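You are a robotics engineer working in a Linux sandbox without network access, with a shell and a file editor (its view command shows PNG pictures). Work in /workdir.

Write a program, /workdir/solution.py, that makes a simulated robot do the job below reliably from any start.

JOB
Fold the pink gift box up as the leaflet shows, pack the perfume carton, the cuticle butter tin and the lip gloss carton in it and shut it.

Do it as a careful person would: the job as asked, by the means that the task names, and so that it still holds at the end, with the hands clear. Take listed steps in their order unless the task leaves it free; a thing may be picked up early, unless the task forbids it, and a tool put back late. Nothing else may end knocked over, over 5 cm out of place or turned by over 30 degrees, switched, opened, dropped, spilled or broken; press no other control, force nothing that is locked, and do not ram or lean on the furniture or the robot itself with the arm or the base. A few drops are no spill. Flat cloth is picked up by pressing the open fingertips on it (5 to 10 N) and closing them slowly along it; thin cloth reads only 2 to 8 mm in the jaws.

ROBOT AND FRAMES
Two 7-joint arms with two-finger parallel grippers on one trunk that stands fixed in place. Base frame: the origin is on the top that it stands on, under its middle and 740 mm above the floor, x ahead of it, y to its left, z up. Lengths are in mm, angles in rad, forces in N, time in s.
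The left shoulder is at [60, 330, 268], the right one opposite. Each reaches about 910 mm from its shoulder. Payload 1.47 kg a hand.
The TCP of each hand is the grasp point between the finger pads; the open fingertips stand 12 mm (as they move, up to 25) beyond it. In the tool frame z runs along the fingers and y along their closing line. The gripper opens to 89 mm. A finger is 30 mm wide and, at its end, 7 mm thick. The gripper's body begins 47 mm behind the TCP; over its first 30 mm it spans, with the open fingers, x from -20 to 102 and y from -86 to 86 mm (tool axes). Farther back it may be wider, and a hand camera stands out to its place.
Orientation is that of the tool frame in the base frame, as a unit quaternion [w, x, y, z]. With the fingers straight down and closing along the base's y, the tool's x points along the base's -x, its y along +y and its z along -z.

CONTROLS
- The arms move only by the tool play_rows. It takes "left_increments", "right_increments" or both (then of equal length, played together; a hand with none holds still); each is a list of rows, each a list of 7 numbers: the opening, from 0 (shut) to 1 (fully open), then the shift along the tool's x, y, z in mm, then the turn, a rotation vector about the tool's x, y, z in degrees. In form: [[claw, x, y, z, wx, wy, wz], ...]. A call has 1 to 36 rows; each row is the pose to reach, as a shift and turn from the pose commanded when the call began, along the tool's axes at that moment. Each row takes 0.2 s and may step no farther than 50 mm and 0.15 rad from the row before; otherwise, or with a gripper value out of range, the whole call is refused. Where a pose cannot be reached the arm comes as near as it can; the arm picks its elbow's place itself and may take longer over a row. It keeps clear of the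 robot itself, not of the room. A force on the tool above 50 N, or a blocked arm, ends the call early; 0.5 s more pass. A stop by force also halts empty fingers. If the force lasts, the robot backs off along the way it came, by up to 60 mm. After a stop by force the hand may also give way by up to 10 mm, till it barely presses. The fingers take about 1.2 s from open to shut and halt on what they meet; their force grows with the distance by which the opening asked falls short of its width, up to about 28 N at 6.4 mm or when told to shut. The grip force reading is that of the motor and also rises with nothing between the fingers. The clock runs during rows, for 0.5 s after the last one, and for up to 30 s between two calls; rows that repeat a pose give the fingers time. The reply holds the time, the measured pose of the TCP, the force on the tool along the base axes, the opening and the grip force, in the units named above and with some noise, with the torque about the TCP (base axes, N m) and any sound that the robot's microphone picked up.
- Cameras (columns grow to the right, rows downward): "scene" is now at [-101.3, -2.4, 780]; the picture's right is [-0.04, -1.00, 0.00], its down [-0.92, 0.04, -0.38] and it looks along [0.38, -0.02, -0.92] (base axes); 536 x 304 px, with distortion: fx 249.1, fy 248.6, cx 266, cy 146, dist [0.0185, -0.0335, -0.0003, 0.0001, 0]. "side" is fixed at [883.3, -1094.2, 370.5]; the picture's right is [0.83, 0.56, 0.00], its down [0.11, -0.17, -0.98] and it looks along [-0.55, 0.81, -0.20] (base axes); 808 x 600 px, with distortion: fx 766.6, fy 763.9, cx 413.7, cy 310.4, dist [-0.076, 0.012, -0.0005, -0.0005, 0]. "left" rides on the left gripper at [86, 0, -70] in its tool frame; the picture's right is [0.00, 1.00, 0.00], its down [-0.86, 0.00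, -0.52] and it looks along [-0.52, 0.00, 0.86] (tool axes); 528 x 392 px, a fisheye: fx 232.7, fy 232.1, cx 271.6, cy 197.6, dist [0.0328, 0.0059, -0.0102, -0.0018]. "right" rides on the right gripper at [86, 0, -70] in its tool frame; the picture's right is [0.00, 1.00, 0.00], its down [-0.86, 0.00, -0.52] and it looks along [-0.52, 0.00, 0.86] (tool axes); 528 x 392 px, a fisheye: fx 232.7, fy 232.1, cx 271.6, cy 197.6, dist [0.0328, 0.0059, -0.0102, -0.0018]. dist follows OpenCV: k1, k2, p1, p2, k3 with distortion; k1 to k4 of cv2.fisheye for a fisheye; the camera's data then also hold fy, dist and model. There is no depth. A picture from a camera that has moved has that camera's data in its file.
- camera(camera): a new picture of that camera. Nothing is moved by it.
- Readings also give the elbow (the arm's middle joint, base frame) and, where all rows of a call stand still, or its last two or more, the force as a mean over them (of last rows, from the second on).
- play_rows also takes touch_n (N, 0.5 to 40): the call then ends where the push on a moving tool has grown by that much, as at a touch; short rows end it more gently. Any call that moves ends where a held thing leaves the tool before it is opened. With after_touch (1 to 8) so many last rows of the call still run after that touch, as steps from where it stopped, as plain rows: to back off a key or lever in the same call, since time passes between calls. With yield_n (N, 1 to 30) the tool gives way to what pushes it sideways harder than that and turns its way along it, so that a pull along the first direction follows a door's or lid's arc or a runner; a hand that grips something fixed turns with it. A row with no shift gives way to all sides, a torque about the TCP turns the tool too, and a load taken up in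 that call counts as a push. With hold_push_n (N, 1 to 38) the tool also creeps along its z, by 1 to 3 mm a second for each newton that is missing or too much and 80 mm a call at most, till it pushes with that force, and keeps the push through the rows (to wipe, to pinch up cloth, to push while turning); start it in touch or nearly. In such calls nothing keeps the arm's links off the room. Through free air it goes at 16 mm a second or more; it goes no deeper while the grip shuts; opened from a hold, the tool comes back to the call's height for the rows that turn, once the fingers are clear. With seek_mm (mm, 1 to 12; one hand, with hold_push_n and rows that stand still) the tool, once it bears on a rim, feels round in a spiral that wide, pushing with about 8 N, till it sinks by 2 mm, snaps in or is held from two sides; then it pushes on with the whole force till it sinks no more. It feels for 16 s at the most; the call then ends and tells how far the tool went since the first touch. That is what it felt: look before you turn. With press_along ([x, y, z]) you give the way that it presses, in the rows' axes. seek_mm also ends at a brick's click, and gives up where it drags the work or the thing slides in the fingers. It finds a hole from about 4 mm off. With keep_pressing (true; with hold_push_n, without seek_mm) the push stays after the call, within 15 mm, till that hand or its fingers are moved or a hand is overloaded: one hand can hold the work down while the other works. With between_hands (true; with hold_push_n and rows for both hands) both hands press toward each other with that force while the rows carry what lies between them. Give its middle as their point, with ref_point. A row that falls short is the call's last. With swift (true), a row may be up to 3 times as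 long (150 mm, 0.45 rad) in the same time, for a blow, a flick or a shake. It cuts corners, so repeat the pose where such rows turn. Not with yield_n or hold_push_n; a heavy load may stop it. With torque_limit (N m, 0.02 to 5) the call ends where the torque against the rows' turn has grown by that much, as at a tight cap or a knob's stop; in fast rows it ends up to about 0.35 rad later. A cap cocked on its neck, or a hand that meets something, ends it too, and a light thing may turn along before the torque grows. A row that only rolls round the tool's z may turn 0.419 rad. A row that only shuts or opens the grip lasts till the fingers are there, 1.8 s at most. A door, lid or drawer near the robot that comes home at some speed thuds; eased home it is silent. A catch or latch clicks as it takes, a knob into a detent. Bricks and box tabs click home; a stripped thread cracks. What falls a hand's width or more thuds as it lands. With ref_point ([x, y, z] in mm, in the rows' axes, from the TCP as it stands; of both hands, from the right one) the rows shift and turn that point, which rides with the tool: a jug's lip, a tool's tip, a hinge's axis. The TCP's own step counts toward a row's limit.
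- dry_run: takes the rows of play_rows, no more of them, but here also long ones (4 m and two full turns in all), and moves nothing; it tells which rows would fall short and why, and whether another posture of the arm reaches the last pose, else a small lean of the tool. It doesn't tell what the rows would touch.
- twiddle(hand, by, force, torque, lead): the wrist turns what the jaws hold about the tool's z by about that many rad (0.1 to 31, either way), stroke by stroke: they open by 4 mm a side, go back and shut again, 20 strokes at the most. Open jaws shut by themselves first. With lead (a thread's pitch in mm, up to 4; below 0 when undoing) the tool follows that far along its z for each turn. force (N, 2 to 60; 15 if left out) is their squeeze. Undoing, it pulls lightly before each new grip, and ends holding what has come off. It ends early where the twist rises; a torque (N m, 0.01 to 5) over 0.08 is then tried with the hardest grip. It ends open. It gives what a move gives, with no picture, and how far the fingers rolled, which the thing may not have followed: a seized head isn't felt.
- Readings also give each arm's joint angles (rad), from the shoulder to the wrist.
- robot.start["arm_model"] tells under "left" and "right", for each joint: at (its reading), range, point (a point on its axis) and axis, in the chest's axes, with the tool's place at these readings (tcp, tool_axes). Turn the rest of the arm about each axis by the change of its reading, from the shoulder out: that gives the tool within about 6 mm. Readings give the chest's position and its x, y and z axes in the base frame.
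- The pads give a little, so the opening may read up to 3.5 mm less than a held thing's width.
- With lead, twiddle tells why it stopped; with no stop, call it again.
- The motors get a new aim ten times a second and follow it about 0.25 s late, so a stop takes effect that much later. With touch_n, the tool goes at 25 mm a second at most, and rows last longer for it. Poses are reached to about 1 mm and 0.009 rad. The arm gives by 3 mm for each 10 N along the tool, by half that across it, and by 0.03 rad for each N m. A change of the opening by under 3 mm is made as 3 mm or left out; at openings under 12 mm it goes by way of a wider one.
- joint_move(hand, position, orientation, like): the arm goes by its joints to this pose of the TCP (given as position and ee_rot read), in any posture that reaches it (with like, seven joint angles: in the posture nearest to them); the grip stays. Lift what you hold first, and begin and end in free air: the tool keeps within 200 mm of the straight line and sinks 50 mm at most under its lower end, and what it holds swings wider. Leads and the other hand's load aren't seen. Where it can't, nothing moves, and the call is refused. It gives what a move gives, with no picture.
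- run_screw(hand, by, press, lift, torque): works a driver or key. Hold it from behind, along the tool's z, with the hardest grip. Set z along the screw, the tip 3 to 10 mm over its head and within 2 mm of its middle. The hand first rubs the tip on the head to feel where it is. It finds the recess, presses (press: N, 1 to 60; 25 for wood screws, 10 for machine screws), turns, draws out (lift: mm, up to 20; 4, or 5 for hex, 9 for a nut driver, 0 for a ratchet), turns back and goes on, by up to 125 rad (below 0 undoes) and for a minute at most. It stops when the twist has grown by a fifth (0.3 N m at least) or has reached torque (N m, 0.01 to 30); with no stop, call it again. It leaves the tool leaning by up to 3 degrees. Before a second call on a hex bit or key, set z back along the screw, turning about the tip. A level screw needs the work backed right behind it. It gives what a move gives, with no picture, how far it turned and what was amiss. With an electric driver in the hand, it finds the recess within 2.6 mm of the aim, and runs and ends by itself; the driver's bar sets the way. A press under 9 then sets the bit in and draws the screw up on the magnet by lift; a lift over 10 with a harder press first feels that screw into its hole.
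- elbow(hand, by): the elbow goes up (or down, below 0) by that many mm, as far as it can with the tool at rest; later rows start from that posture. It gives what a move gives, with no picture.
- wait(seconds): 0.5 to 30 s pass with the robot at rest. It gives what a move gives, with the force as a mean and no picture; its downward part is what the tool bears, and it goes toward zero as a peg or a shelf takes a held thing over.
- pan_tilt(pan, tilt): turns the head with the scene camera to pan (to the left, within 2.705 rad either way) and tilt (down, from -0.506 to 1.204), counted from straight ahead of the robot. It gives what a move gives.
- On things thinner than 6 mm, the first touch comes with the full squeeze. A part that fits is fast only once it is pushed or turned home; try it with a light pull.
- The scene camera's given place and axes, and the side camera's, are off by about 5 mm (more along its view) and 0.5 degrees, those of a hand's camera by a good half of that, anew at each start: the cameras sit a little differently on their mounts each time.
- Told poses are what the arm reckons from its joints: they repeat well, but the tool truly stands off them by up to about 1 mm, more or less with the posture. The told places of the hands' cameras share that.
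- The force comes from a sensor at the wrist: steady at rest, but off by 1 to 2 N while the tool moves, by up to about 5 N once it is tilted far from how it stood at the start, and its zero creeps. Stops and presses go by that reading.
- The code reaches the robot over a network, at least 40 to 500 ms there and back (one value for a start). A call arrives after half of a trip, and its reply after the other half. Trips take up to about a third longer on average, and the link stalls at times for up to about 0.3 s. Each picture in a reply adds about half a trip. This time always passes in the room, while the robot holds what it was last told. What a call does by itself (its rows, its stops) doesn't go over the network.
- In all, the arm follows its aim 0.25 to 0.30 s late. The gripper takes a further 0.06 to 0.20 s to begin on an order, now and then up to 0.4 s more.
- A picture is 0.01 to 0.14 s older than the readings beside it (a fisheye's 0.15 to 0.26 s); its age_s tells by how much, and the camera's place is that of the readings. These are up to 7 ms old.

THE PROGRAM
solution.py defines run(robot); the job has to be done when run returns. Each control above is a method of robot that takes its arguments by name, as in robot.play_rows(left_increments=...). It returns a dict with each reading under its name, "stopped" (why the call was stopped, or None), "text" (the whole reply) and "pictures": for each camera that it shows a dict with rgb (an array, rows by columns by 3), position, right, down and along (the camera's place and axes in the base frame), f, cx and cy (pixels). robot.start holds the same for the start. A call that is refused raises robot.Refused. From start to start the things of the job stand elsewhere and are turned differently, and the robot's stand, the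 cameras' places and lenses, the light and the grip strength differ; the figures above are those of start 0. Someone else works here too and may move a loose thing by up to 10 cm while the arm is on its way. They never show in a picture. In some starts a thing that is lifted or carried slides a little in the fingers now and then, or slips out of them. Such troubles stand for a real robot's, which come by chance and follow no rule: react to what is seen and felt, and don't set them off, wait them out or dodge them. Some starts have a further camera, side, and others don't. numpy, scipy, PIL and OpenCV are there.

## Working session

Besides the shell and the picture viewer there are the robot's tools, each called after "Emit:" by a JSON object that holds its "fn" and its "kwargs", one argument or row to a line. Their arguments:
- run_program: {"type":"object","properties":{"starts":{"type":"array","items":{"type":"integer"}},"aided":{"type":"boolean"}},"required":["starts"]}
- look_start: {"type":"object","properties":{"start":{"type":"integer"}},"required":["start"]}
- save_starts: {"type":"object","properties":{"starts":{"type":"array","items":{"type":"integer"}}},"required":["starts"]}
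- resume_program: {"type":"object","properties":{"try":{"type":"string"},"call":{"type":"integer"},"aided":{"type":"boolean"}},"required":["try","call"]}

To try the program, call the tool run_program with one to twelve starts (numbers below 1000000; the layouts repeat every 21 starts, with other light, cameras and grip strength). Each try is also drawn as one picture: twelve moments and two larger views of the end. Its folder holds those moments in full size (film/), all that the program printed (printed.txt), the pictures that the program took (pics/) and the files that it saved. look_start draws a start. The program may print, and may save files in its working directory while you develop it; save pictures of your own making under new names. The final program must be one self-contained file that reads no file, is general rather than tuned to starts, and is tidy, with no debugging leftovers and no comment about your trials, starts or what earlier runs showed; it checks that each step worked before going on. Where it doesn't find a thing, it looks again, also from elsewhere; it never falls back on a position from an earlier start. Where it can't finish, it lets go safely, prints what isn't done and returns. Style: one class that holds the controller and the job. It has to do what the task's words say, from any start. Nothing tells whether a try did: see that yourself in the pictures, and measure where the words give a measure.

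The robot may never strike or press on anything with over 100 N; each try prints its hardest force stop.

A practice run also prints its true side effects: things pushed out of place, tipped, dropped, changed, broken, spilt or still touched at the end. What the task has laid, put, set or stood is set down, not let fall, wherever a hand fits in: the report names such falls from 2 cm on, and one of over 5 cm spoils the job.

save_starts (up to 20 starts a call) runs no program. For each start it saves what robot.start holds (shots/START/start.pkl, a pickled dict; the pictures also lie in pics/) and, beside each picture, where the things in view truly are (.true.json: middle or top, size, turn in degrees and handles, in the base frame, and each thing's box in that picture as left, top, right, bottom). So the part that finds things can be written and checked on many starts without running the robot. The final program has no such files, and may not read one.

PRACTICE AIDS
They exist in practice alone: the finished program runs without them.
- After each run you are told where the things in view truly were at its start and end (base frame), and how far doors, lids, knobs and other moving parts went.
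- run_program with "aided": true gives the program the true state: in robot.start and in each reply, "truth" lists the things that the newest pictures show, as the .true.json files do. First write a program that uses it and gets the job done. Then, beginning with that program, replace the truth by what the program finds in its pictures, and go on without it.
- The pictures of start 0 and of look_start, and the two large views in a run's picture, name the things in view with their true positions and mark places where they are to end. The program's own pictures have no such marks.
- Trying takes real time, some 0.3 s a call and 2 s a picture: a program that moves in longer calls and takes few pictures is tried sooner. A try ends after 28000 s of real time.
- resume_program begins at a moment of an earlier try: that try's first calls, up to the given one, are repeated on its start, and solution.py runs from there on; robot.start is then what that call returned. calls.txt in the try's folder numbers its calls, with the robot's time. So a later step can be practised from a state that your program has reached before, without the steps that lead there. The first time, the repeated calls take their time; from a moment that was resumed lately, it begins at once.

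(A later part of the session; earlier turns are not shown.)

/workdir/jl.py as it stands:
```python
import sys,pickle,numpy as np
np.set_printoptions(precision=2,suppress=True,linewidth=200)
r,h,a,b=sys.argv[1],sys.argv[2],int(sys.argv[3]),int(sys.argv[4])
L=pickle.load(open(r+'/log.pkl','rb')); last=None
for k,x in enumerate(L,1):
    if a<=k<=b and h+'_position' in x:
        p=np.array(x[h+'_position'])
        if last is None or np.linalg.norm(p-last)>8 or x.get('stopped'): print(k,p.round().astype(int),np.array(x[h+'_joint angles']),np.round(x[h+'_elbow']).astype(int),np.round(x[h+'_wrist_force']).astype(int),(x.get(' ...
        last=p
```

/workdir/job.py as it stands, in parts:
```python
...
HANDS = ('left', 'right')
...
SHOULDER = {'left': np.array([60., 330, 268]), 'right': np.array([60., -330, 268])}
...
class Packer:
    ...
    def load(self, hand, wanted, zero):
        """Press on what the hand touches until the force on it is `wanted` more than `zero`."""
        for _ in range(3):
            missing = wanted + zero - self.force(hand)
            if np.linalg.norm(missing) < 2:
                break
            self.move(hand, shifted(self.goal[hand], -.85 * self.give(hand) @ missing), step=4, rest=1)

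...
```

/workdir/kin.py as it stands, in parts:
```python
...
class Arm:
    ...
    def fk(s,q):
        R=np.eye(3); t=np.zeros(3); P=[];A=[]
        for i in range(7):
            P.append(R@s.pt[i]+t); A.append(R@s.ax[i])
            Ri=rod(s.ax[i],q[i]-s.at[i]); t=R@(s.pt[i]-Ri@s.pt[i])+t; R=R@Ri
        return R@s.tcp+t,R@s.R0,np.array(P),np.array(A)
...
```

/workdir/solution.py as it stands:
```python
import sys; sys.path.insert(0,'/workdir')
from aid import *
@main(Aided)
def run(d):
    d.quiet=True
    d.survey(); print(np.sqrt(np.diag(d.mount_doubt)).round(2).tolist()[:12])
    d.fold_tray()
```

```bash
cd /workdir; for s in 2 0 9; do ls -la --time-style=full-iso runs/063_start$s/solution.py runs/063_start$s/log.pkl | awk '{print $7}' | cut -c1-8 | tr '\n' ' '; tail -1 runs/063_start$s/full.txt | cut -c1-30; done; grep -v '  view\|confirm\|held thing\|hardest' runs/063_start2/full.txt | cut -c1-190 | sed -n '1,200p' | awk 'NR>25' | grep -v 'leant' | head -120
```

```text
02:08:32 01:35:34 #582 [1978/235] look 4 0.79 [ 
02:09:01 01:35:38 #589 [2003/209] look 3 0.85 [2
01:57:57 01:35:35 #395 [1341/178] look 1 0.85 [2
#93 [369/38] drag 0.1 right [0. 0. 0.] [38.9 38.9  0. ] 0
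#95 [374/39] square right [ 1.4  0.5 -0.2  2.1  0.5  0.8  0. ] [1.477, 0.346, -0.25, 2.079, 0.117, 0.737, 0.265] |  | l[-0. -0. -0.] r[ 0.  0. -0.] [236. 157.  96.]
#103 [399/41] look 2 0.88 [281. 209.  97.] err u+0.8 v-1.0 y+0.4 
#103 [399/42] 1.2 left [281.9 209.9  97.4] (-1, array([-1., -0., -0.]))
#119 [449/43] pushed | front=138 fe-=-6 fe+=-6 | l[ 1. -3. 10.] r[ 1.  1. 25.] [278. 208.  98.]
#132 [516/54] look 3 0.90 [277. 204.  98.] err u+1.2 v-2.1 y-0.2 front=82+0 fe+=-1+0 fe-=-1-0
#132 [516/54] STEP bend the tuck flap
#132 [516/55] 43.5 right [278.9 205.5  97.8] (-45, array([-0., -1., -0.]), -15)
#147 [585/65] square right [ 1.   0.4  0.2  1.8 -0.1  1.2  2.4] [0.775, 0.262, 0.271, 1.772, 0.093, 1.204, 2.225] | fe-=-1 front=82 fe+=-1 | l[-0.  0.  0.] r[-0. -0.  0.] [ 161.  100. -165.]
#149 [588/65] look 1 0.83 [ 161.  100. -165.] err u-3.0 v-0.5 y+0.0 
#149 [588/65] 0.1 right [163.7 101.3 195. ] (-45, array([-0., -1., -0.]), -15)
#173 [677/70] look 2 0.83 [ 160.  106. -165.] err u-2.1 v-1.6 y-0.5 tuck=24-4
#173 [677/70] STEP fold the back wall up
#173 [677/70] 3.2 right [161.7 108.1 194.5] (-1, 55, 155)
#188 [746/82] look 1 0.84 [ 177.  131. -157.] err u-1.7 v-0.1 y-0.4 tuck=24-4
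#188 [746/83] 0.7 right [178.6 131.8 202.6] (-1, 0, 155)
#198 [842/84] up | tuck=33 lid=10 back=98 | l[ 1. -0. 22.] r[1. 1. 1.] [ 176.  131. -157.]
#201 [860/84] over | lid=14 be-=-3 back=138 tuck=25 | l[ 0. -1. 22.] r[1. 0. 7.] [ 176.  131. -157.]
#216 [920/97] look 3 0.49 [192.  76. 178.] err u+17.2 v-58.9 y+25.5 front=82+3 back=69+10 lid=0+3 tuck=25-0 be+=-1+3 w+=0-1 be-=-1-2 t-=4-4 i-=3-3 w-=0+2
#216 [920/97] STEP turn a front ear in
#216 [920/98] 35.6 left [176.9 135.4 203.5] None
#227 [977/108] square right [ 1.   0.6 -0.2  1.6  0.6  1.4  1.8] [1.257, 0.347, -0.33, 1.658, 0.271, 1.265, 2.068] | t-=3 i-=3 o-=2 be-=-1 lid=0 back=70 | l[-0. -0. -0.] r[0. 1. 1.] [192.  7
#229 [979/108] look 2 0.66 [191.  76. 178.] err u-3.6 v-0.3 y+0.1 back=70+4 be+=-1+3 be-=-1-3 t-=3-3 i-=3-3
#229 [979/108] STEP turn a front ear in
#229 [979/108] 80.6 right [194.6  76.2 178.1] None
#240 [1015/115] route left 1.5
#241 [1018/115] route right 2.6
#244 [1024/115] look 1 0.87 [ 416.  158. -150.] err u-1.8 v-1.0 y+0.0 back=70+3 be-=-1-3
#244 [1024/115] 0.0 right [417.  159.8 210. ] None
#256 [1057/117] ear | fe+=141 front=90 o-=0 t-=1 | l[-1. -1.  0.] r[ 0.  2. -0.] [ 415.  160. -150.]
#266 [1092/118] square right [ 0.8  0.6 -0.2  1.3  0.5  1.4  2.2] [1.1, 0.51, -0.26, 1.304, 0.127, 1.349, 2.417] | front=83 fe+=83 | l[-0.  0. -0.] r[ 1. -0. -0.] [ 415.  160. -150.]
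#275 [1112/124] look 4 0.77 [ 415.  160. -150.] err u-0.4 v-0.7 y-0.2 front=83+1 fe+=83+5
#275 [1112/124] STEP turn a back ear in
#275 [1112/124] 1.5 right [415.  160.8 209.8] None
#287 [1137/128] look 1 0.88 [ 441.  180. -165.] err u+1.1 v-1.5 y+0.2 fe+=83+5
#287 [1138/128] 0.2 right [439.6 181.2 195.2] None
#295 [1162/129] ear | be+=139 front=90 back=77 | l[-2.  0. -0.] r[ 1.  1. -1.] [ 441.  181. -164.]
#311 [1212/137] look 4 0.84 [ 440.  181. -165.] err u-0.4 v-0.7 y+0.4 back=72-1 fe+=83+5 be+=80+1 w+=0+1
#311 [1212/137] STEP turn a front ear in
#311 [1212/138] 0.4 left [440.3 181.8 195.4] None
#322 [1240/138] ear | fe-=138 be+=80 i-=1 back=72 | l[-2.  0.  0.] r[ 1.  0. -0.] [ 439.  183. -164.]
#332 [1268/139] square right [ 0.7  0.8 -0.2  1.2  0.7  1.5  1.6] [1.138, 0.592, -0.335, 1.189, 0.192, 1.388, 1.866] | front=83 fe-=82 | l[-1.  0. -0.] r[0. 0. 0.] [ 440.  182. -165.]
#340 [1281/142] look 3 0.72 [ 440.  182. -165.] err u-1.4 v-0.6 y+0.4 front=83+0 fe+=83+5 fe-=82+1
#340 [1281/142] STEP turn a back ear in
#340 [1281/142] 118.3 left [441.2 183.  195.4] None
#354 [1312/147] look 1 0.90 [ 338.  138. -150.] err u-2.0 v-0.9 y-0.3 fe+=83+5
#354 [1312/147] 0.1 left [339.3 139.8 209.7] None
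#357 [1320/147] square right [ 1.3  0.4 -0.2  2.   0.4  0.9 -2.7] [1.504, 0.286, -0.335, 2.0, 0.059, 0.808, -2.519] |  | l[-0.  1.  0.] r[0. 1. 0.] [ 338.  138. -150.]
#365 [1341/147] ear | be-=138 front=90 back=78 | l[-5. -1.  1.] r[1. 1. 0.] [ 337.  138. -150.]
#380 [1382/155] look 3 0.87 [ 337.  138. -150.] err u-0.4 v-1.7 y-0.3 back=73-0 fe+=83+5 be-=79-1 w-=0+0
#380 [1382/155] STEP bend a side flap
#380 [1382/155] 0.0 left [336.5 139.7 209.7] None
#406 [1444/160] look 3 0.90 [ 335.  139. -150.] err u-2.0 v-1.0 y-0.2 fe+=83+5 o-=0+3 i-=26-4
#406 [1444/160] STEP roll a side wall in
#406 [1444/160] 19.3 left [336.2 140.8 209.8] None
#419 [1474/166] look 1 0.82 [ 259.   99. -165.] err u-2.0 v-0.1 y+0.3 fe+=83+5 o-=0+4 i-=26-3
#419 [1474/166] 0.6 left [260.9  99.6 195.3] None
#420 [1476/167]   ! stopped in row 5 (left hand): the arm was blocked; the commanded pose is now the measured one
#422 [1479/168] look 1 0.82 [ 259.   99. -165.] err u-3.0 v-0.5 y+0.5 fe+=83+5 o-=0+4 i-=26-4
#422 [1479/168] STEP roll a side wall in
#422 [1479/168] 0.5 left [261.8 100.2 195.5] None
#427 [1491/169] square right [ 1.6  0.2 -0.2  2.3 -0.1  0.6 -1.9] [1.607, 0.11, -0.23, 2.255, -0.393, 0.686, -1.737] | front=83 back=73 | l[-1.  0.  0.] r[-0.  1. -1.] [ 259.   99. -165.]
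#440 [1536/169] roll 10 | i-=35 t-=8 front=90 o-=85 fe-=89 be-=88 back=78 | l[-3. -1.  2.] r[ 0.  1. -1.] [ 259.   99. -165.]
#441 [1538/169] roll 11 | i-=32 o-=90 be-=90 | l[-3. -1.  4.] r[ 0.  1. -0.] [ 259.   99. -165.]
#442 [1539/169] roll 12 | t-=11 | l[-5.  1. 11.] r[ 1.  1. -1.] [ 259.   99. -165.]
#443 [1541/169] roll 13 | t-=15 i-=39 | l[-5. -2. 12.] r[ 3.  1. -1.] [ 257.   99. -165.]
#445 [1547/169] roll 14 | t-=20 i-=43 | l[-2. -3. 12.] r[ 2.  1. -1.] [ 257.   99. -165.]
#446 [1550/169] roll 15 |  | l[-2.  0.  6.] r[ 2.  0. -0.] [ 258.   99. -165.]
#447 [1553/169] roll 16 | t-=34 i-=52 | l[-1. -0.  7.] r[-0.  0. -0.] [ 259.   99. -165.]
#448 [1556/169] roll 17 | t-=45 i-=55 | l[-4.  1.  3.] r[ 2. -0. -0.] [ 259.  100. -164.]
#449 [1558/169] roll 18 | i-=64 | l[-1.  0. 12.] r[ 1. -0. -0.] [ 258.  100. -164.]
#450 [1560/169] roll 19 | t-=47 o-=86 | l[-1.  1.  7.] r[ 1. -0. -0.] [ 258.  100. -165.]
#451 [1562/169] roll 20 |  | l[-1.  1.  6.] r[ 0. -1. -1.] [ 259.  100. -164.]
#452 [1568/169] shut 30.8 |  | l[-1.  1.  6.] r[-0. -1. -1.] [ 259.  100. -164.]
#457 [1580/170]   ! stopped in row 8 (left hand): the arm was blocked; the commanded pose is now the measured one
#458 [1582/171]   ! stopped in row 4 (left hand): the arm was blocked (forearm on something outside); the commanded pose is now the measured one
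#459 [1585/171]   ! stopped in row 28 (left hand): the arm was blocked (forearm on something outside); the commanded pose is now the measured one
#460 [1587/171]   ! stopped in row 8 (left hand): the arm was blocked; the commanded pose is now the measured one
#462 [1594/175]   ! stopped in row 7 (left hand): the arm was blocked (forearm on something outside); the commanded pose is now the measured one
#465 [1603/178]   ! stopped in row 6 (left hand): the arm was blocked (forearm on something outside); the commanded pose is now the measured one
#466 [1605/179]   ! stopped in row 6 (left hand): the arm was blocked (forearm on something outside); the commanded pose is now the measured one
#467 [1606/179]   ! stopped in row 5 (left hand): the arm was blocked; the commanded pose is now the measured one
#468 [1608/179]   ! stopped in row 5 (left hand): the arm was blocked; the commanded pose is now the measured one
#469 [1611/181] look 3 0.61 [ 257.   99. -164.] err u+0.0 v-0.6 y+0.3 front=83+0 back=77+0 lid=1+1 fe+=83+5 fe-=82+1 be-=79-1 o-=51-3 t-=25+10 i-=37-7
#469 [1611/181] STEP roll a side wall in
#469 [1611/182] 0.3 left [256.8  99.6 196.3] None
#475 [1621/182]   ! stopped in row 3 (left hand): the arm was blocked (forearm on something outside); the commanded pose is now the measured one
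#478 [1627/183]   ! stopped in row 5 (left hand): the arm was blocked (forearm on something outside); the commanded pose is now the measured one
#481 [1633/184] look 1 0.57 [ 256.   99. -164.] err u-3.7 v+3.2 y-1.0 fe+=83+5 o-=51-3 t-=25+10 i-=37-7
#481 [1633/184] STEP roll a side wall in
#481 [1633/184] 0.2 left [260.4  96.9 195. ] None
#496 [1679/185] roll 10 | i-=47 t-=33 o-=54 fe-=87 be-=79 | l[-2. -0.  2.] r[-0.  1. -0.] [ 255.   95. -165.]
#497 [1683/185] roll 11 | i-=60 t-=44 o-=50 | l[-3.  1.  3.] r[ 0.  1. -0.] [ 255.   95. -165.]
#498 [1685/185] roll 12 | i-=64 t-=52 | l[-6. -0.  9.] r[ 1.  0. -1.] [ 255.   96. -165.]
#499 [1688/185] roll 13 | t-=63 i-=51 o-=64 be-=120 back=82 | l[-4.  1. 10.] r[ 1. -0. -1.] [ 255.   95. -165.]
#501 [1695/185] roll 14 | o-=73 be-=113 | l[-4. -2.  7.] r[ 2. -0. -1.] [ 255.   95. -165.]
#502 [1698/185] roll 15 | t-=64 i-=48 o-=80 be-=88 | l[-2. -0.  7.] r[ 2. -0. -1.] [ 255.   95. -165.]
#503 [1699/185] roll 16 | t-=66 o-=83 be-=99 | l[-3. -0. 10.] r[ 1. -1. -1.] [ 255.   95. -165.]
#504 [1702/185] roll 17 | t-=73 i-=37 | l[-1. -2. 18.] r[ 1.  0. -1.] [ 255.   95. -165.]
#505 [1704/185] roll 18 | t-=79 i-=29 o-=78 be-=87 | l[ 1. -4. 26.] r[-0. -0.  0.] [ 255.   95. -165.]
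#506 [1705/185] roll 19 | i-=27 o-=75 | l[ 1. -1. 22.] r[-1.  0.  1.] [ 256.   95. -165.]
#507 [1707/185] roll 20 | t-=79 i-=30 o-=73 | l[ 2.  1. 17.] r[-1.  0.  1.] [ 256.   95. -165.]
#508 [1713/185] shut 55.7 |  | l[-1.  1. 16.] r[-1.  1. -0.] [ 256.   95. -165.]
#514 [1726/187]   ! stopped in row 10 (left hand): the arm was blocked (forearm on something outside); the commanded pose is now the measured one
#515 [1728/187]   ! stopped in row 5 (left hand): the arm was blocked (forearm on something outside); the commanded pose is now the measured one
#518 [1738/190]   ! stopped in row 18 (left hand): the arm was blocked (forearm on something outside); the commanded pose is now the measured one
#519 [1740/191]   ! stopped in row 10 (left hand): the arm was blocked (forearm on something outside); the commanded pose is now the measured one
#523 [1752/195]   ! stopped in row 6 (left hand): the arm was blocked (forearm on something outside); the commanded pose is now the measured one
#529 [1793/212]   ! stopped in row 5 (left hand): the arm was blocked (forearm on something outside); the commanded pose is now the measured one
#530 [1794/213]   ! stopped in row 7 (left hand): the arm was blocked (forearm on something outside); the commanded pose is now the measured one
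#533 [1807/219] look 6 0.75 [ 256.   95. -165.] err u-1.3 v-1.1 y-0.3 front=83+1 back=82-2 lid=1+3 fe+=83+5 fe-=82+1 be-=80+0 o-=51-2 t-=45+11 i-=37-9
#533 [1807/219] STEP roll a side wall in
#533 [1808/219] 0.3 left [257.   96.4 194.7] None
#549 [1862/220] roll 10 | i-=39 t-=50 o-=62 be-=81 back=78 | l[-2. -0.  0.] r[-1.  1. -0.] [ 255.   96. -165.]
#550 [1864/220] roll 11 | i-=42 t-=59 o-=60 | l[-3.  0.  3.] r[-0.  2.  1.] [ 255.   96. -165.]
#551 [1865/220] roll 12 | i-=33 t-=76 o-=58 | l[-7. -0. 10.] r[ 0.  1. -0.] [ 254.   96. -165.]
#552 [1868/220] roll 13 | t-=85 i-=21 o-=69 be-=109 | l[-6.  1. 17.] r[ 1.  1. -0.] [ 254.   96. -165.]
#554 [1878/220] roll 14 | o-=77 be-=131 back=83 | l[-5. -2. 20.] r[ 2.  1. -0.] [ 254.   96. -165.]
#555 [1880/220] roll 15 | o-=80 be-=139 | l[-2. -9. 29.] r[ 2.  1. -0.] [ 254.   96. -165.]
#556 [1883/220] roll 16 | t-=97 i-=1 o-=84 be-=145 back=86 | l[-5. -2. 21.] r[ 2.  1. -1.] [ 254.   96. -165.]
```

```bash
cd /workdir
sed -i 's/or x.get(.stopped.): print/or h in (x.get("stopped") or ""): print/; s/\[:50\])/[15:75])/' jl.py; python jl.py runs/063_start2 left 380 470 | cut -c1-150; python jl.py runs/063_start0 left 185 204| cut -c1-150;  python jl.py runs/063_start0 left 415 440| cut -c1-150
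```

```text
381 [480 330 360] [ 0.36 -0.2  -0.32  1.87 -0.06  1.47  0.05] [ 56 349 565] [0 0 0] 
387 [546 273  76] [ 0.43  0.3  -0.32  2.16  0.13  0.7   0.55] [188 289 534] [ 1 -1  0] 
389 [544 272  30] [ 0.4   0.4  -0.28  2.17  0.19  0.6   0.5 ] [214 280 518] [1 0 0] 
390 [545 272  24] [ 0.4   0.42 -0.28  2.16  0.2   0.59  0.5 ] [218 279 515] [0 0 0] 6 (left hand): the force on the tool changed by as much as w
391 [537 268  24] [ 0.41  0.4  -0.28  2.2   0.2   0.57  0.51] [212 279 519] [3 1 2] 
395 [506 250  79] [ 0.49  0.19 -0.31  2.29  0.09  0.67  0.64] [160 295 546] [4 3 5] 
397 [551 276 121] [ 0.42  0.23 -0.33  2.09  0.1   0.84  0.56] [172 298 542] [1 0 0] 
401 [420 253 207] [ 0.43 -0.21 -0.27  2.3   0.06  1.19 -0.55] [ 55 348 565] [1 1 0] 
405 [480 196 202] [ 0.41  0.19 -0.25  1.87  0.3   1.44  0.58] [163 300 546] [1 1 0] 
407 [480 330 360] [ 0.34 -0.2  -0.3   1.87 -0.06  1.46  0.05] [ 55 348 565] [0 0 0] 
420 [463 328 360] [ 0.41 -0.27 -0.34  1.92 -0.09  1.47  0.09] [ 40 358 564] [1 0 0] 5 (left hand): the arm was blocked; the commanded pose is no
423 [480 331 360] [ 0.4  -0.21 -0.36  1.87 -0.07  1.47  0.07] [ 55 352 565] [1 0 0] 
432 [361 -11 259] [ 0.79 -0.07  0.06  2.04  0.    1.17 -0.45] [ 79 306 564] [1 0 0] 
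435 [516 182 142] [ 0.42  0.7  -0.42  1.42  0.55  1.81  1.8 ] [274 258 462] [2 2 0] 
436 [516 182  66] [ 0.41  0.8  -0.39  1.46  0.58  1.67  1.74] [292 250 437] [2 2 0] 
438 [515 184  28] [ 0.42  0.87 -0.41  1.48  0.62  1.61  1.7 ] [300 244 421] [ 2  2 -1] 
439 [376 146 108] [ 0.85 -0.03 -0.47  2.44  0.36  0.93  2.  ] [103 318 562] [2 2 0] 
440 [367 143 102] [ 0.85 -0.04 -0.46  2.48  0.37  0.9   2.  ] [101 319 563] [3 1 2] 
443 [359 142  84] [ 0.85  0.01 -0.46  2.48  0.42  0.89  1.95] [110 308 561] [ 4  3 12] 
445 [350 139  83] [ 0.86 -0.04 -0.44  2.54  0.4   0.83  1.99] [100 317 563] [ 1  3 12] 
446 [342 136  78] [ 0.88 -0.15 -0.36  2.7   0.26  0.59  2.15] [ 78 338 565] [2 0 6] 
447 [337 134  68] [ 0.85 -0.18 -0.28  2.8   0.11  0.4   2.32] [ 70 341 565] [1 1 7] 
448 [335 133  56] [ 0.87 -0.13 -0.28  2.81  0.15  0.35  2.29] [ 78 331 565] [4 0 3] 
453 [344 136 100] [ 0.85 -0.28 -0.31  2.76  0.03  0.54  2.37] [ 51 365 564] [2 1 0] 3 (left hand): the held thing left the tool; the commanded p
454 [344 136 128] [ 0.83 -0.35 -0.29  2.73 -0.    0.65  2.4 ] [ 34 380 560] [1 0 1] 3 (left hand): the held thing left the tool; the commanded p
457 [353 178 161] [ 0.8  -0.48 -0.37  2.7  -0.11  0.82  2.  ] [ 10 410 550] [1 0 1] 8 (left hand): the arm was blocked; the commanded pose is no
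458 [352 178 160] [ 0.73 -0.47 -0.3   2.7  -0.07  0.82  1.93] [  5 400 552] [1 0 0] 4 (left hand): the arm was blocked (forearm on something out
459 [392 104 232] [ 1.1  -0.27 -0.47  2.28 -0.13  1.1  -0.46] [ 67 369 563] [1 0 0] 28 (left hand): the arm was blocked (forearm on something ou
460 [423 144 252] [ 1.   -0.25 -0.49  2.2  -0.12  1.17 -0.24] [ 66 366 563] [1 0 0] 8 (left hand): the arm was blocked; the commanded pose is no
462 [436 164 261] [ 0.96 -0.24 -0.5   2.16 -0.12  1.2  -0.13] [ 67 364 564] [1 0 0] 7 (left hand): the arm was blocked (forearm on something out
463 [399 158 207] [ 1.02 -0.18 -0.56  2.25 -0.02  1.2  -0.75] [ 79 352 564] [1 0 0] 
465 [422 188 238] [ 0.95 -0.2  -0.56  2.17 -0.06  1.27 -0.54] [ 74 358 564] [1 0 0] 6 (left hand): the arm was blocked (forearm on something out
466 [426 188 256] [ 0.93 -0.21 -0.53  2.13 -0.07  1.31 -0.41] [ 71 360 564] [1 0 0] 6 (left hand): the arm was blocked (forearm on something out
467 [424 191 254] [ 0.92 -0.21 -0.52  2.14 -0.09  1.31 -0.37] [ 70 360 564] [1 0 0] 5 (left hand): the arm was blocked; the commanded pose is no
468 [422 194 250] [ 0.91 -0.22 -0.51  2.15 -0.1   1.31 -0.33] [ 69 360 564] [1 0 0] 5 (left hand): the arm was blocked; the commanded pose is no
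185 [345 -40  19] [ 1.22  0.52 -0.49  2.07  0.8   0.96  0.59] [146 165 500] [-3  0 22] 
189 [340 -35  82] [ 1.25  0.35 -0.53  2.09  0.67  1.05  0.7 ] [131 202 527] [-1 -1 -1] 
190 [426 -90 179] [ 1.22  0.54 -0.67  1.58  0.71  1.41  2.13] [154 167 499] [-1 -1 -1] 
193 [458 229 257] [ 1.13 -0.23 -0.85  2.1  -0.09  1.28  0.83] [ 82 376 561] [-1  0  0] 18 (left hand): the arm was blocked (forearm on something ou
202 [218 -34 108] [ 1.39 -0.05 -0.23  2.48 -0.02  0.71  1.58] [ 78 296 563] [-1  0  0] 
415 [311  34 128] [ 0.81 -0.18  0.03  2.58  0.17  0.64  2.28] [ 58 330 566] [-1  0 -1] 
416 [298  45 250] [ 1.22 -0.36 -0.31  2.32 -0.11  1.17 -0.77] [ 55 390 560] [-1  0  0] 
419 [467 221 289] [ 0.83 -0.23 -0.52  2.08 -0.12  1.26  0.1 ] [ 64 364 564] [-1  0  0] 
424 [480 326 287] [ 0.68 -0.24 -0.61  2.08 -0.15  1.27  0.13] [ 57 371 563] [-1  0  0] 
434 [480 320 291] [ 0.69 -0.25 -0.6   2.07 -0.14  1.27  0.12] [ 56 371 563] [-1  0  0] 5 (left hand): the arm was blocked (forearm on something out
438 [423 120 360] [ 0.88 -0.21 -0.32  1.87 -0.06  1.47  0.06] [ 66 349 565] [-1  0  0] 
```

```bash
cd /workdir && cat > t.py <<'E'
from job import *
from cam import load, project as pj
from kin import Arm
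import pickle
out=[]
for run,k,files in (('runs/063_start2',2,['004_scene','008_scene']),('runs/063_start0',0,['004_scene','008_scene'])):
    st=pickle.load(open(f'shots/{k}/start.pkl','rb'))
    for f in files:
        c=load(f'{run}/pics/{f}.png'); im=cv2.resize(c['rgb'][:,:,::-1],None,fx=1.5,fy=1.5)
        for h in HANDS:
            a=Arm(st,h); p,R,P,A=a.fk(st[h+'_joint angles']); e=np.array(st[h+'_elbow'])
            ax=A[3]*np.sign(A[3]@np.cross(Z,p-SHOULDER[h]))
            for d in (-120,-80,-40,0,40,80,120):
                for base in (e,SHOULDER[h]):
                    q=base+ax*d
                    if (q-c['position'])@c['along']>50: u=pj(c,q)*1.5; cv2.circle(im,(int(u[0]),int(u[1])),4,(0,0,255) if d>0 else (255,0,0) if d<0 else (0,255,0),-1)
        out.append(im)
cv2.imwrite('v/a.png',np.vstack([np.hstack(out[:2]),np.hstack(out[2:])]))
E
python t.py
```

```text
(no output)
```

View /workdir/v/a.png

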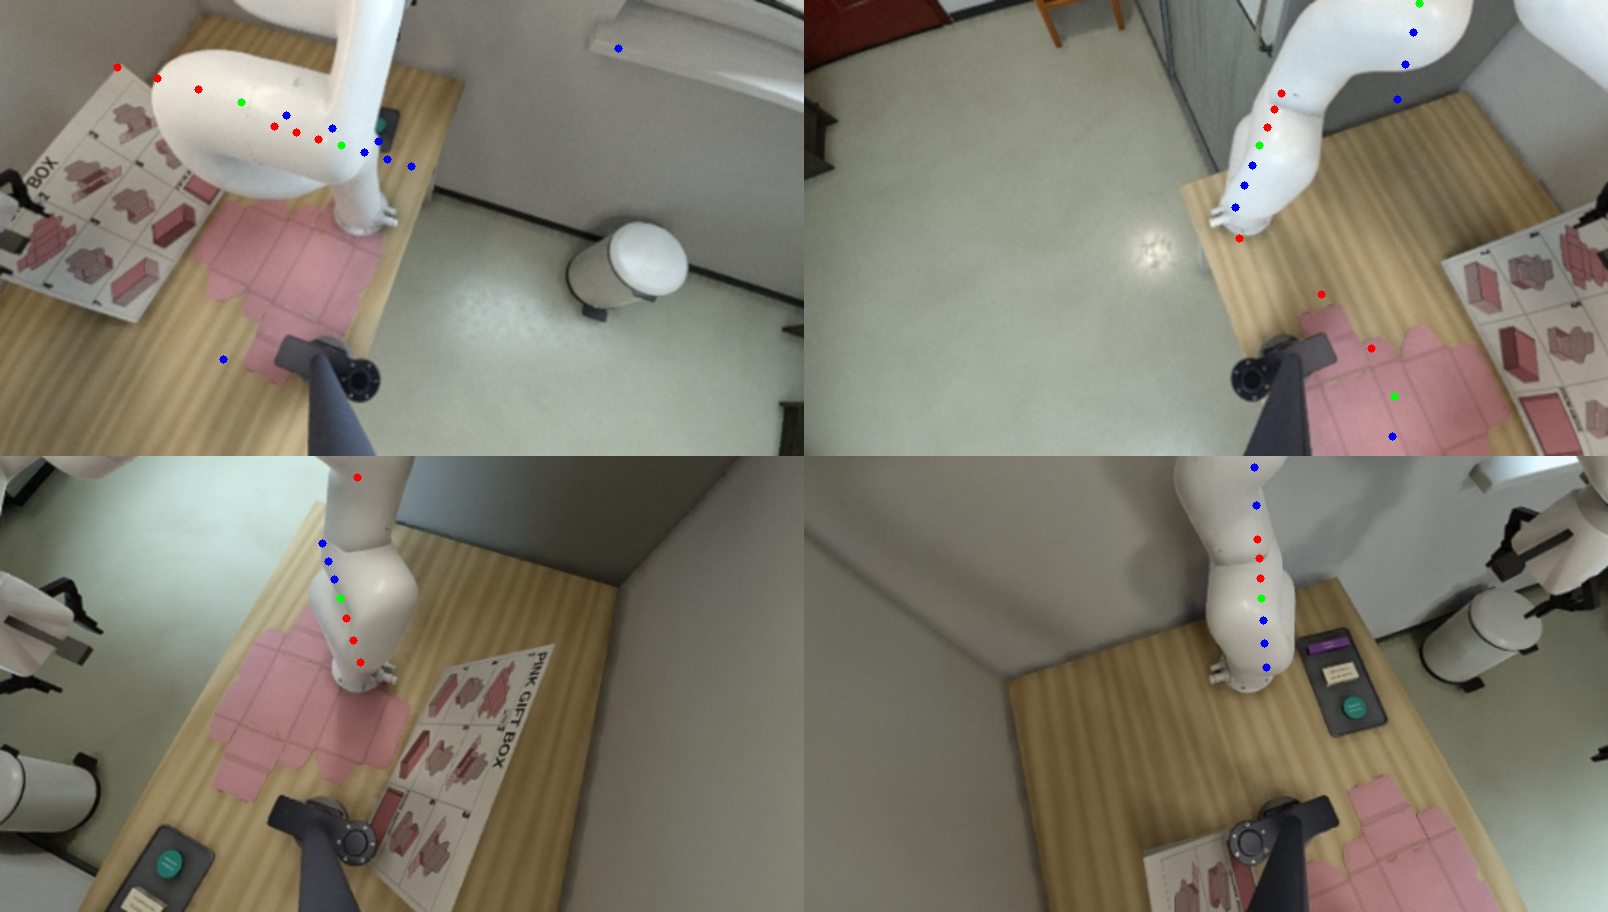

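```bash
cd /workdir && cat > t.py <<'E'
from job import *
from cam import load, project as pj
from kin import Arm
import pickle,os
out=[]
for k in range(20):
    f=f'shots/{k}/pics/000_side.png'
    if not os.path.exists(f): continue
    st=pickle.load(open(f'shots/{k}/start.pkl','rb'))
    c=load(f); im=c['rgb'][:,:,::-1].copy(); u=pj(c,st['left_elbow']); print(k,u.round(),c['position'])
    if not (20<u[1]): continue
    for h in HANDS:
        a=Arm(st,h); p,R,P,A=a.fk(st[h+'_joint angles']); e=np.array(st[h+'_elbow'])
        for j,base in ((3,e),(1,SHOULDER[h]),(5,P[5])):
            ax=A[j]*np.sign(A[j]@np.cross(Z,p-SHOULDER[h]))
            for d in (-120,-80,-40,0,40,80,120):
                q=base+ax*d
                u=pj(c,q); cv2.circle(im,(int(u[0]),int(u[1])),2,(0,0,255) if d>0 else (255,0,0) if d<0 else (0,255,0),-1)
    out.append(im[:400])
print(len(out))
cv2.imwrite('v/a.png',np.vstack([np.hstack(out[:2]),np.hstack(out[2:4])]))
E
python t.py
```

```text
0 [456.  64.] [  883.3 -1094.2   370.5]
1 [376. 115.] [  594.4 -1570.2   425.7]
2 [592. 835.] [178.   -3.7 993.1]
3 [ -59. -274.] [-247.1  485.7  323.4]
4 [ 65. -32.] [-652.2  652.4  378.2]
5 [482. -54.] [ 817.8 -653.9  406.2]
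6 [353. 154.] [ -294.1 -2133.4   516.3]
7 [140. 103.] [-968.4  869.4  553. ]
8 [357. -42.] [ 509.  -593.6  315.4]
9 [ 423. -154.] [ 450.4 -203.4 1075.5]
10 [243.  13.] [ -375.5 -1149.4   450.6]
11 [-252. -222.] [-238.9  436.1  433.5]
12 [164. 765.] [ 46.7  41.7 984. ]
13 [629. 146.] [ 304.8   58.2 1059.4]
14 [1203.  187.] [ 442.4 -256.   999.6]
15 [466. -57.] [ 688.4 -678.6  378.8]
16 [1151.  362.] [ 359.9 -248.1 1002.2]
17 [ 403. -107.] [ 510.2 -508.1  480.5]
18 [122. 126.] [-1089.    691.4   607.2]
19 [1074.  518.] [ 406.  -102.1  969.9]
11
```

View /workdir/v/a.png

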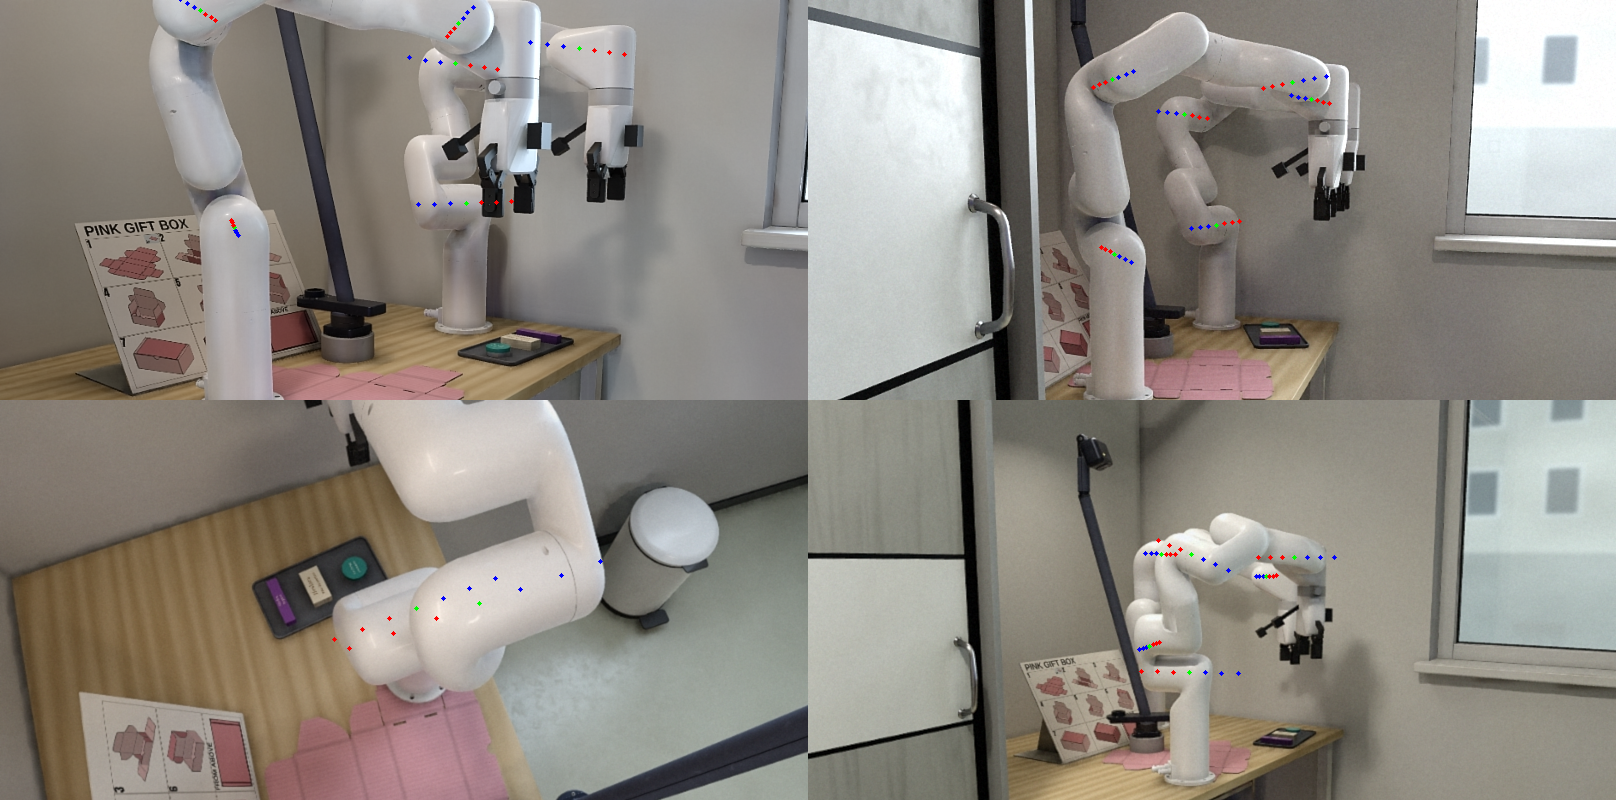

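```bash
cd /workdir && cat > t.py <<'E'
from job import *
from kin import Arm
import pickle,os
np.set_printoptions(precision=2,suppress=True,linewidth=200)
for run,k in (('runs/062_start2',2),('runs/063_start2',2),('runs/063_start0',0)):
    st=pickle.load(open(f'shots/{k}/start.pkl','rb')); a=Arm(st,'left')
    L=pickle.load(open(run+'/log.pkl','rb')); rows=[]
    for n,x in enumerate(L,1):
        if 'left_position' not in x: continue
        p,R,P,A=a.fk(x['left_joint angles']); e=np.array(x['left_elbow']); ax=A[3]*np.sign(A[3]@np.cross(Z,p-SHOULDER['left']))
        hit='was blocked' in (x.get('stopped') or '') 
        rows.append((n,hit,e[1],ax[1],e[1]+115*ax[1]+45*np.sqrt(1-ax[1]**2),e[1]+80*ax[1]+45,e[1]+100*ax[1]+45))
    r=np.array(rows); print(run)
    h=r[r[:,1]==1]; print(h[np.unique(h[:,2:4].round(1)//[6,.04],axis=0,return_index=True)[1]][:,[0,2,3,4,5,6]])
    f=r[r[:,1]==0]; print('free max',np.percentile(f[:,4:],[100,97,90],axis=0))
E
python t.py
```

```text
runs/062_start2
[[105.   352.9    0.71 465.97 454.39 468.51]
 [ 89.   355.2    0.68 466.74 454.98 468.68]
 [108.   359.9    0.75 476.02 465.04 480.07]
 [ 90.   363.     0.72 476.8  465.33 479.66]
 [102.   369.1    0.45 460.94 450.01 458.99]
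 [ 85.   372.     0.41 460.56 450.11 458.39]
 [101.   381.9    0.47 475.85 464.66 474.1 ]
 [ 66.   384.8    0.43 475.09 464.38 473.02]]
free max [[476.4  465.51 480.66]
 [457.19 445.86 455.57]
 [435.18 423.76 433.64]]
runs/063_start2
[[465.   358.1    0.92 481.5  476.43 494.76]
 [420.   358.1    0.99 477.58 482.55 502.41]
 [462.   364.     0.88 486.69 479.71 497.39]
 [519.   365.2    0.98 487.05 488.44 508.  ]
 [459.   369.1    0.79 487.68 477.5  493.35]
 [460.   366.     0.86 487.77 479.61 496.77]
 [529.   366.9    0.97 489.04 489.88 509.38]
 [515.   376.9    0.87 499.26 491.79 509.27]
 [568.   388.1    0.84 509.32 500.67 517.56]
 [514.   401.9    0.83 522.41 513.24 529.82]
 [458.   400.     0.89 522.77 515.92 533.65]
 [457.   410.2    0.88 532.76 525.57 543.16]]
free max [[515.27 515.85 535.31]
 [488.98 488.16 507.73]
 [474.15 474.72 494.65]]
runs/063_start0
[[434.   371.     0.99 492.   494.82 514.53]
 [193.   376.3    0.94 499.7  496.85 515.74]
 [587.   383.1    0.84 504.13 495.33 512.14]
 [585.   379.9    0.88 502.56 495.52 513.17]
 [582.   413.8    0.45 505.66 494.73 503.71]
 [577.   409.     0.51 506.38 494.82 505.03]
 [580.   416.     0.43 505.96 495.3  503.88]]
free max [[503.83 496.89 515.79]
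 [490.52 491.86 505.12]
 [486.44 483.31 502.14]]
```

```bash
cd /workdir && cat > t.py <<'E'
from job import *
from kin import Arm
import pickle,os
np.set_printoptions(precision=2,suppress=True,linewidth=200)
def sim(a,q,q1,W,n=30):
    p0,R0=a.fk(q)[:2]; p1,R1=a.fk(q1)[:2]; w=Rotation.from_matrix(R1@R0.T).as_rotvec(); q=np.array(q)
    for k in range(1,n+1):
        p,R=p0+(p1-p0)*k/n,Rotation.from_rotvec(w*k/n).as_matrix()@R0
        for _ in range(2):
            pc,Rc,P,A=a.fk(q); e=np.r_[(p-pc)/1000,Rotation.from_matrix(R@Rc.T).as_rotvec()]; J=np.vstack([np.cross(A,pc-P).T/1000,A.T])
            q=q+W*(J.T@np.linalg.solve(J*W@J.T+1e-7*np.eye(6),e))
    return q
for run,k,h,pairs in (('runs/062_start2',2,'left',[(29,31),(34,35),(35,36),(44,45),(45,46),(49,50),(53,54),(64,65)]),('runs/063_start2',2,'left',[(387,389),(435,436),(438,439),(445,446),(446,447),(453,454)])):
    st=pickle.load(open(f'shots/{k}/start.pkl','rb')); a=Arm(st,h); L=pickle.load(open(run+'/log.pkl','rb'))
    for i,j in pairs:
        q0,q1=(np.array(L[n-1][h+'_joint angles']) for n in (i,j)); print(i,q0,q1-q0,sim(a,q0,q1,np.ones(7))-q0)
E
python t.py
```

```text
29 [ 0.49  0.13  0.64  2.41 -0.13  0.63 -0.09] [ 0.05  0.15 -0.08  0.01 -0.18 -0.13  0.12] [ 0.06  0.15 -0.08  0.01 -0.18 -0.13  0.12]
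34 [ 0.3   0.41  0.78  2.39 -0.6   0.53 -1.18] [-0.23 -0.24  0.28  0.01  0.35  0.15 -0.25] [-0.23 -0.24  0.27  0.01  0.35  0.14 -0.26]
35 [ 0.07  0.18  1.06  2.4  -0.25  0.67 -1.43] [-0.08 -0.33  0.06 -0.08  0.43  0.23 -0.31] [-0.05 -0.32  0.03 -0.08  0.41  0.23 -0.31]
44 [ 0.04  0.6   1.05  2.35 -0.9   0.67 -1.37] [-0.32 -0.15  0.38  0.02  0.27  0.14 -0.18] [-0.32 -0.14  0.39  0.02  0.25  0.15 -0.17]
45 [-0.28  0.45  1.43  2.37 -0.63  0.81 -1.55] [-0.22  0.    0.29 -0.09  0.1   0.2  -0.06] [-0.21  0.01  0.29 -0.09  0.1   0.21 -0.05]
49 [-0.8  -0.34  1.94  2.37  0.5   0.71  1.77] [-0.18 -0.13  0.22 -0.01  0.2  -0.08 -0.14] [-0.19 -0.13  0.23 -0.01  0.19 -0.09 -0.13]
53 [-1.26 -0.4   2.43  2.37  0.55  0.52  0.31] [ 0.2   0.27 -0.24  0.   -0.37  0.17  0.26] [ 0.19  0.27 -0.24  0.01 -0.37  0.17  0.26]
64 [-1.25 -0.14  2.39  2.69  0.29  0.35  0.05] [-0.02  0.41 -0.06 -0.03 -0.59  0.33  0.44] [-0.05  0.4  -0.03 -0.03 -0.58  0.33  0.43]
387 [ 0.43  0.3  -0.32  2.16  0.13  0.7   0.55] [-0.03  0.11  0.04  0.01  0.06 -0.1  -0.04] [-0.03  0.11  0.03  0.01  0.06 -0.1  -0.04]
435 [ 0.42  0.7  -0.42  1.42  0.55  1.81  1.8 ] [-0.01  0.11  0.03  0.05  0.02 -0.14 -0.06] [-0.    0.11  0.02  0.05  0.03 -0.14 -0.06]
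438 [ 0.42  0.87 -0.41  1.48  0.62  1.61  1.7 ] [ 0.42 -0.9  -0.06  0.97 -0.26 -0.68  0.3 ] [ 0.44 -0.9  -0.08  0.97 -0.26 -0.68  0.3 ]
445 [ 0.86 -0.04 -0.44  2.54  0.4   0.83  1.99] [ 0.01 -0.11  0.07  0.16 -0.14 -0.24  0.16] [ 0.01 -0.11  0.07  0.16 -0.14 -0.24  0.16]
446 [ 0.88 -0.15 -0.36  2.7   0.26  0.59  2.15] [-0.02 -0.03  0.09  0.1  -0.15 -0.19  0.17] [-0.02 -0.03  0.09  0.1  -0.15 -0.19  0.17]
453 [ 0.85 -0.28 -0.31  2.76  0.03  0.54  2.37] [-0.03 -0.08  0.03 -0.03 -0.03  0.11  0.03] [-0.02 -0.08  0.02 -0.03 -0.03  0.11  0.03]
```

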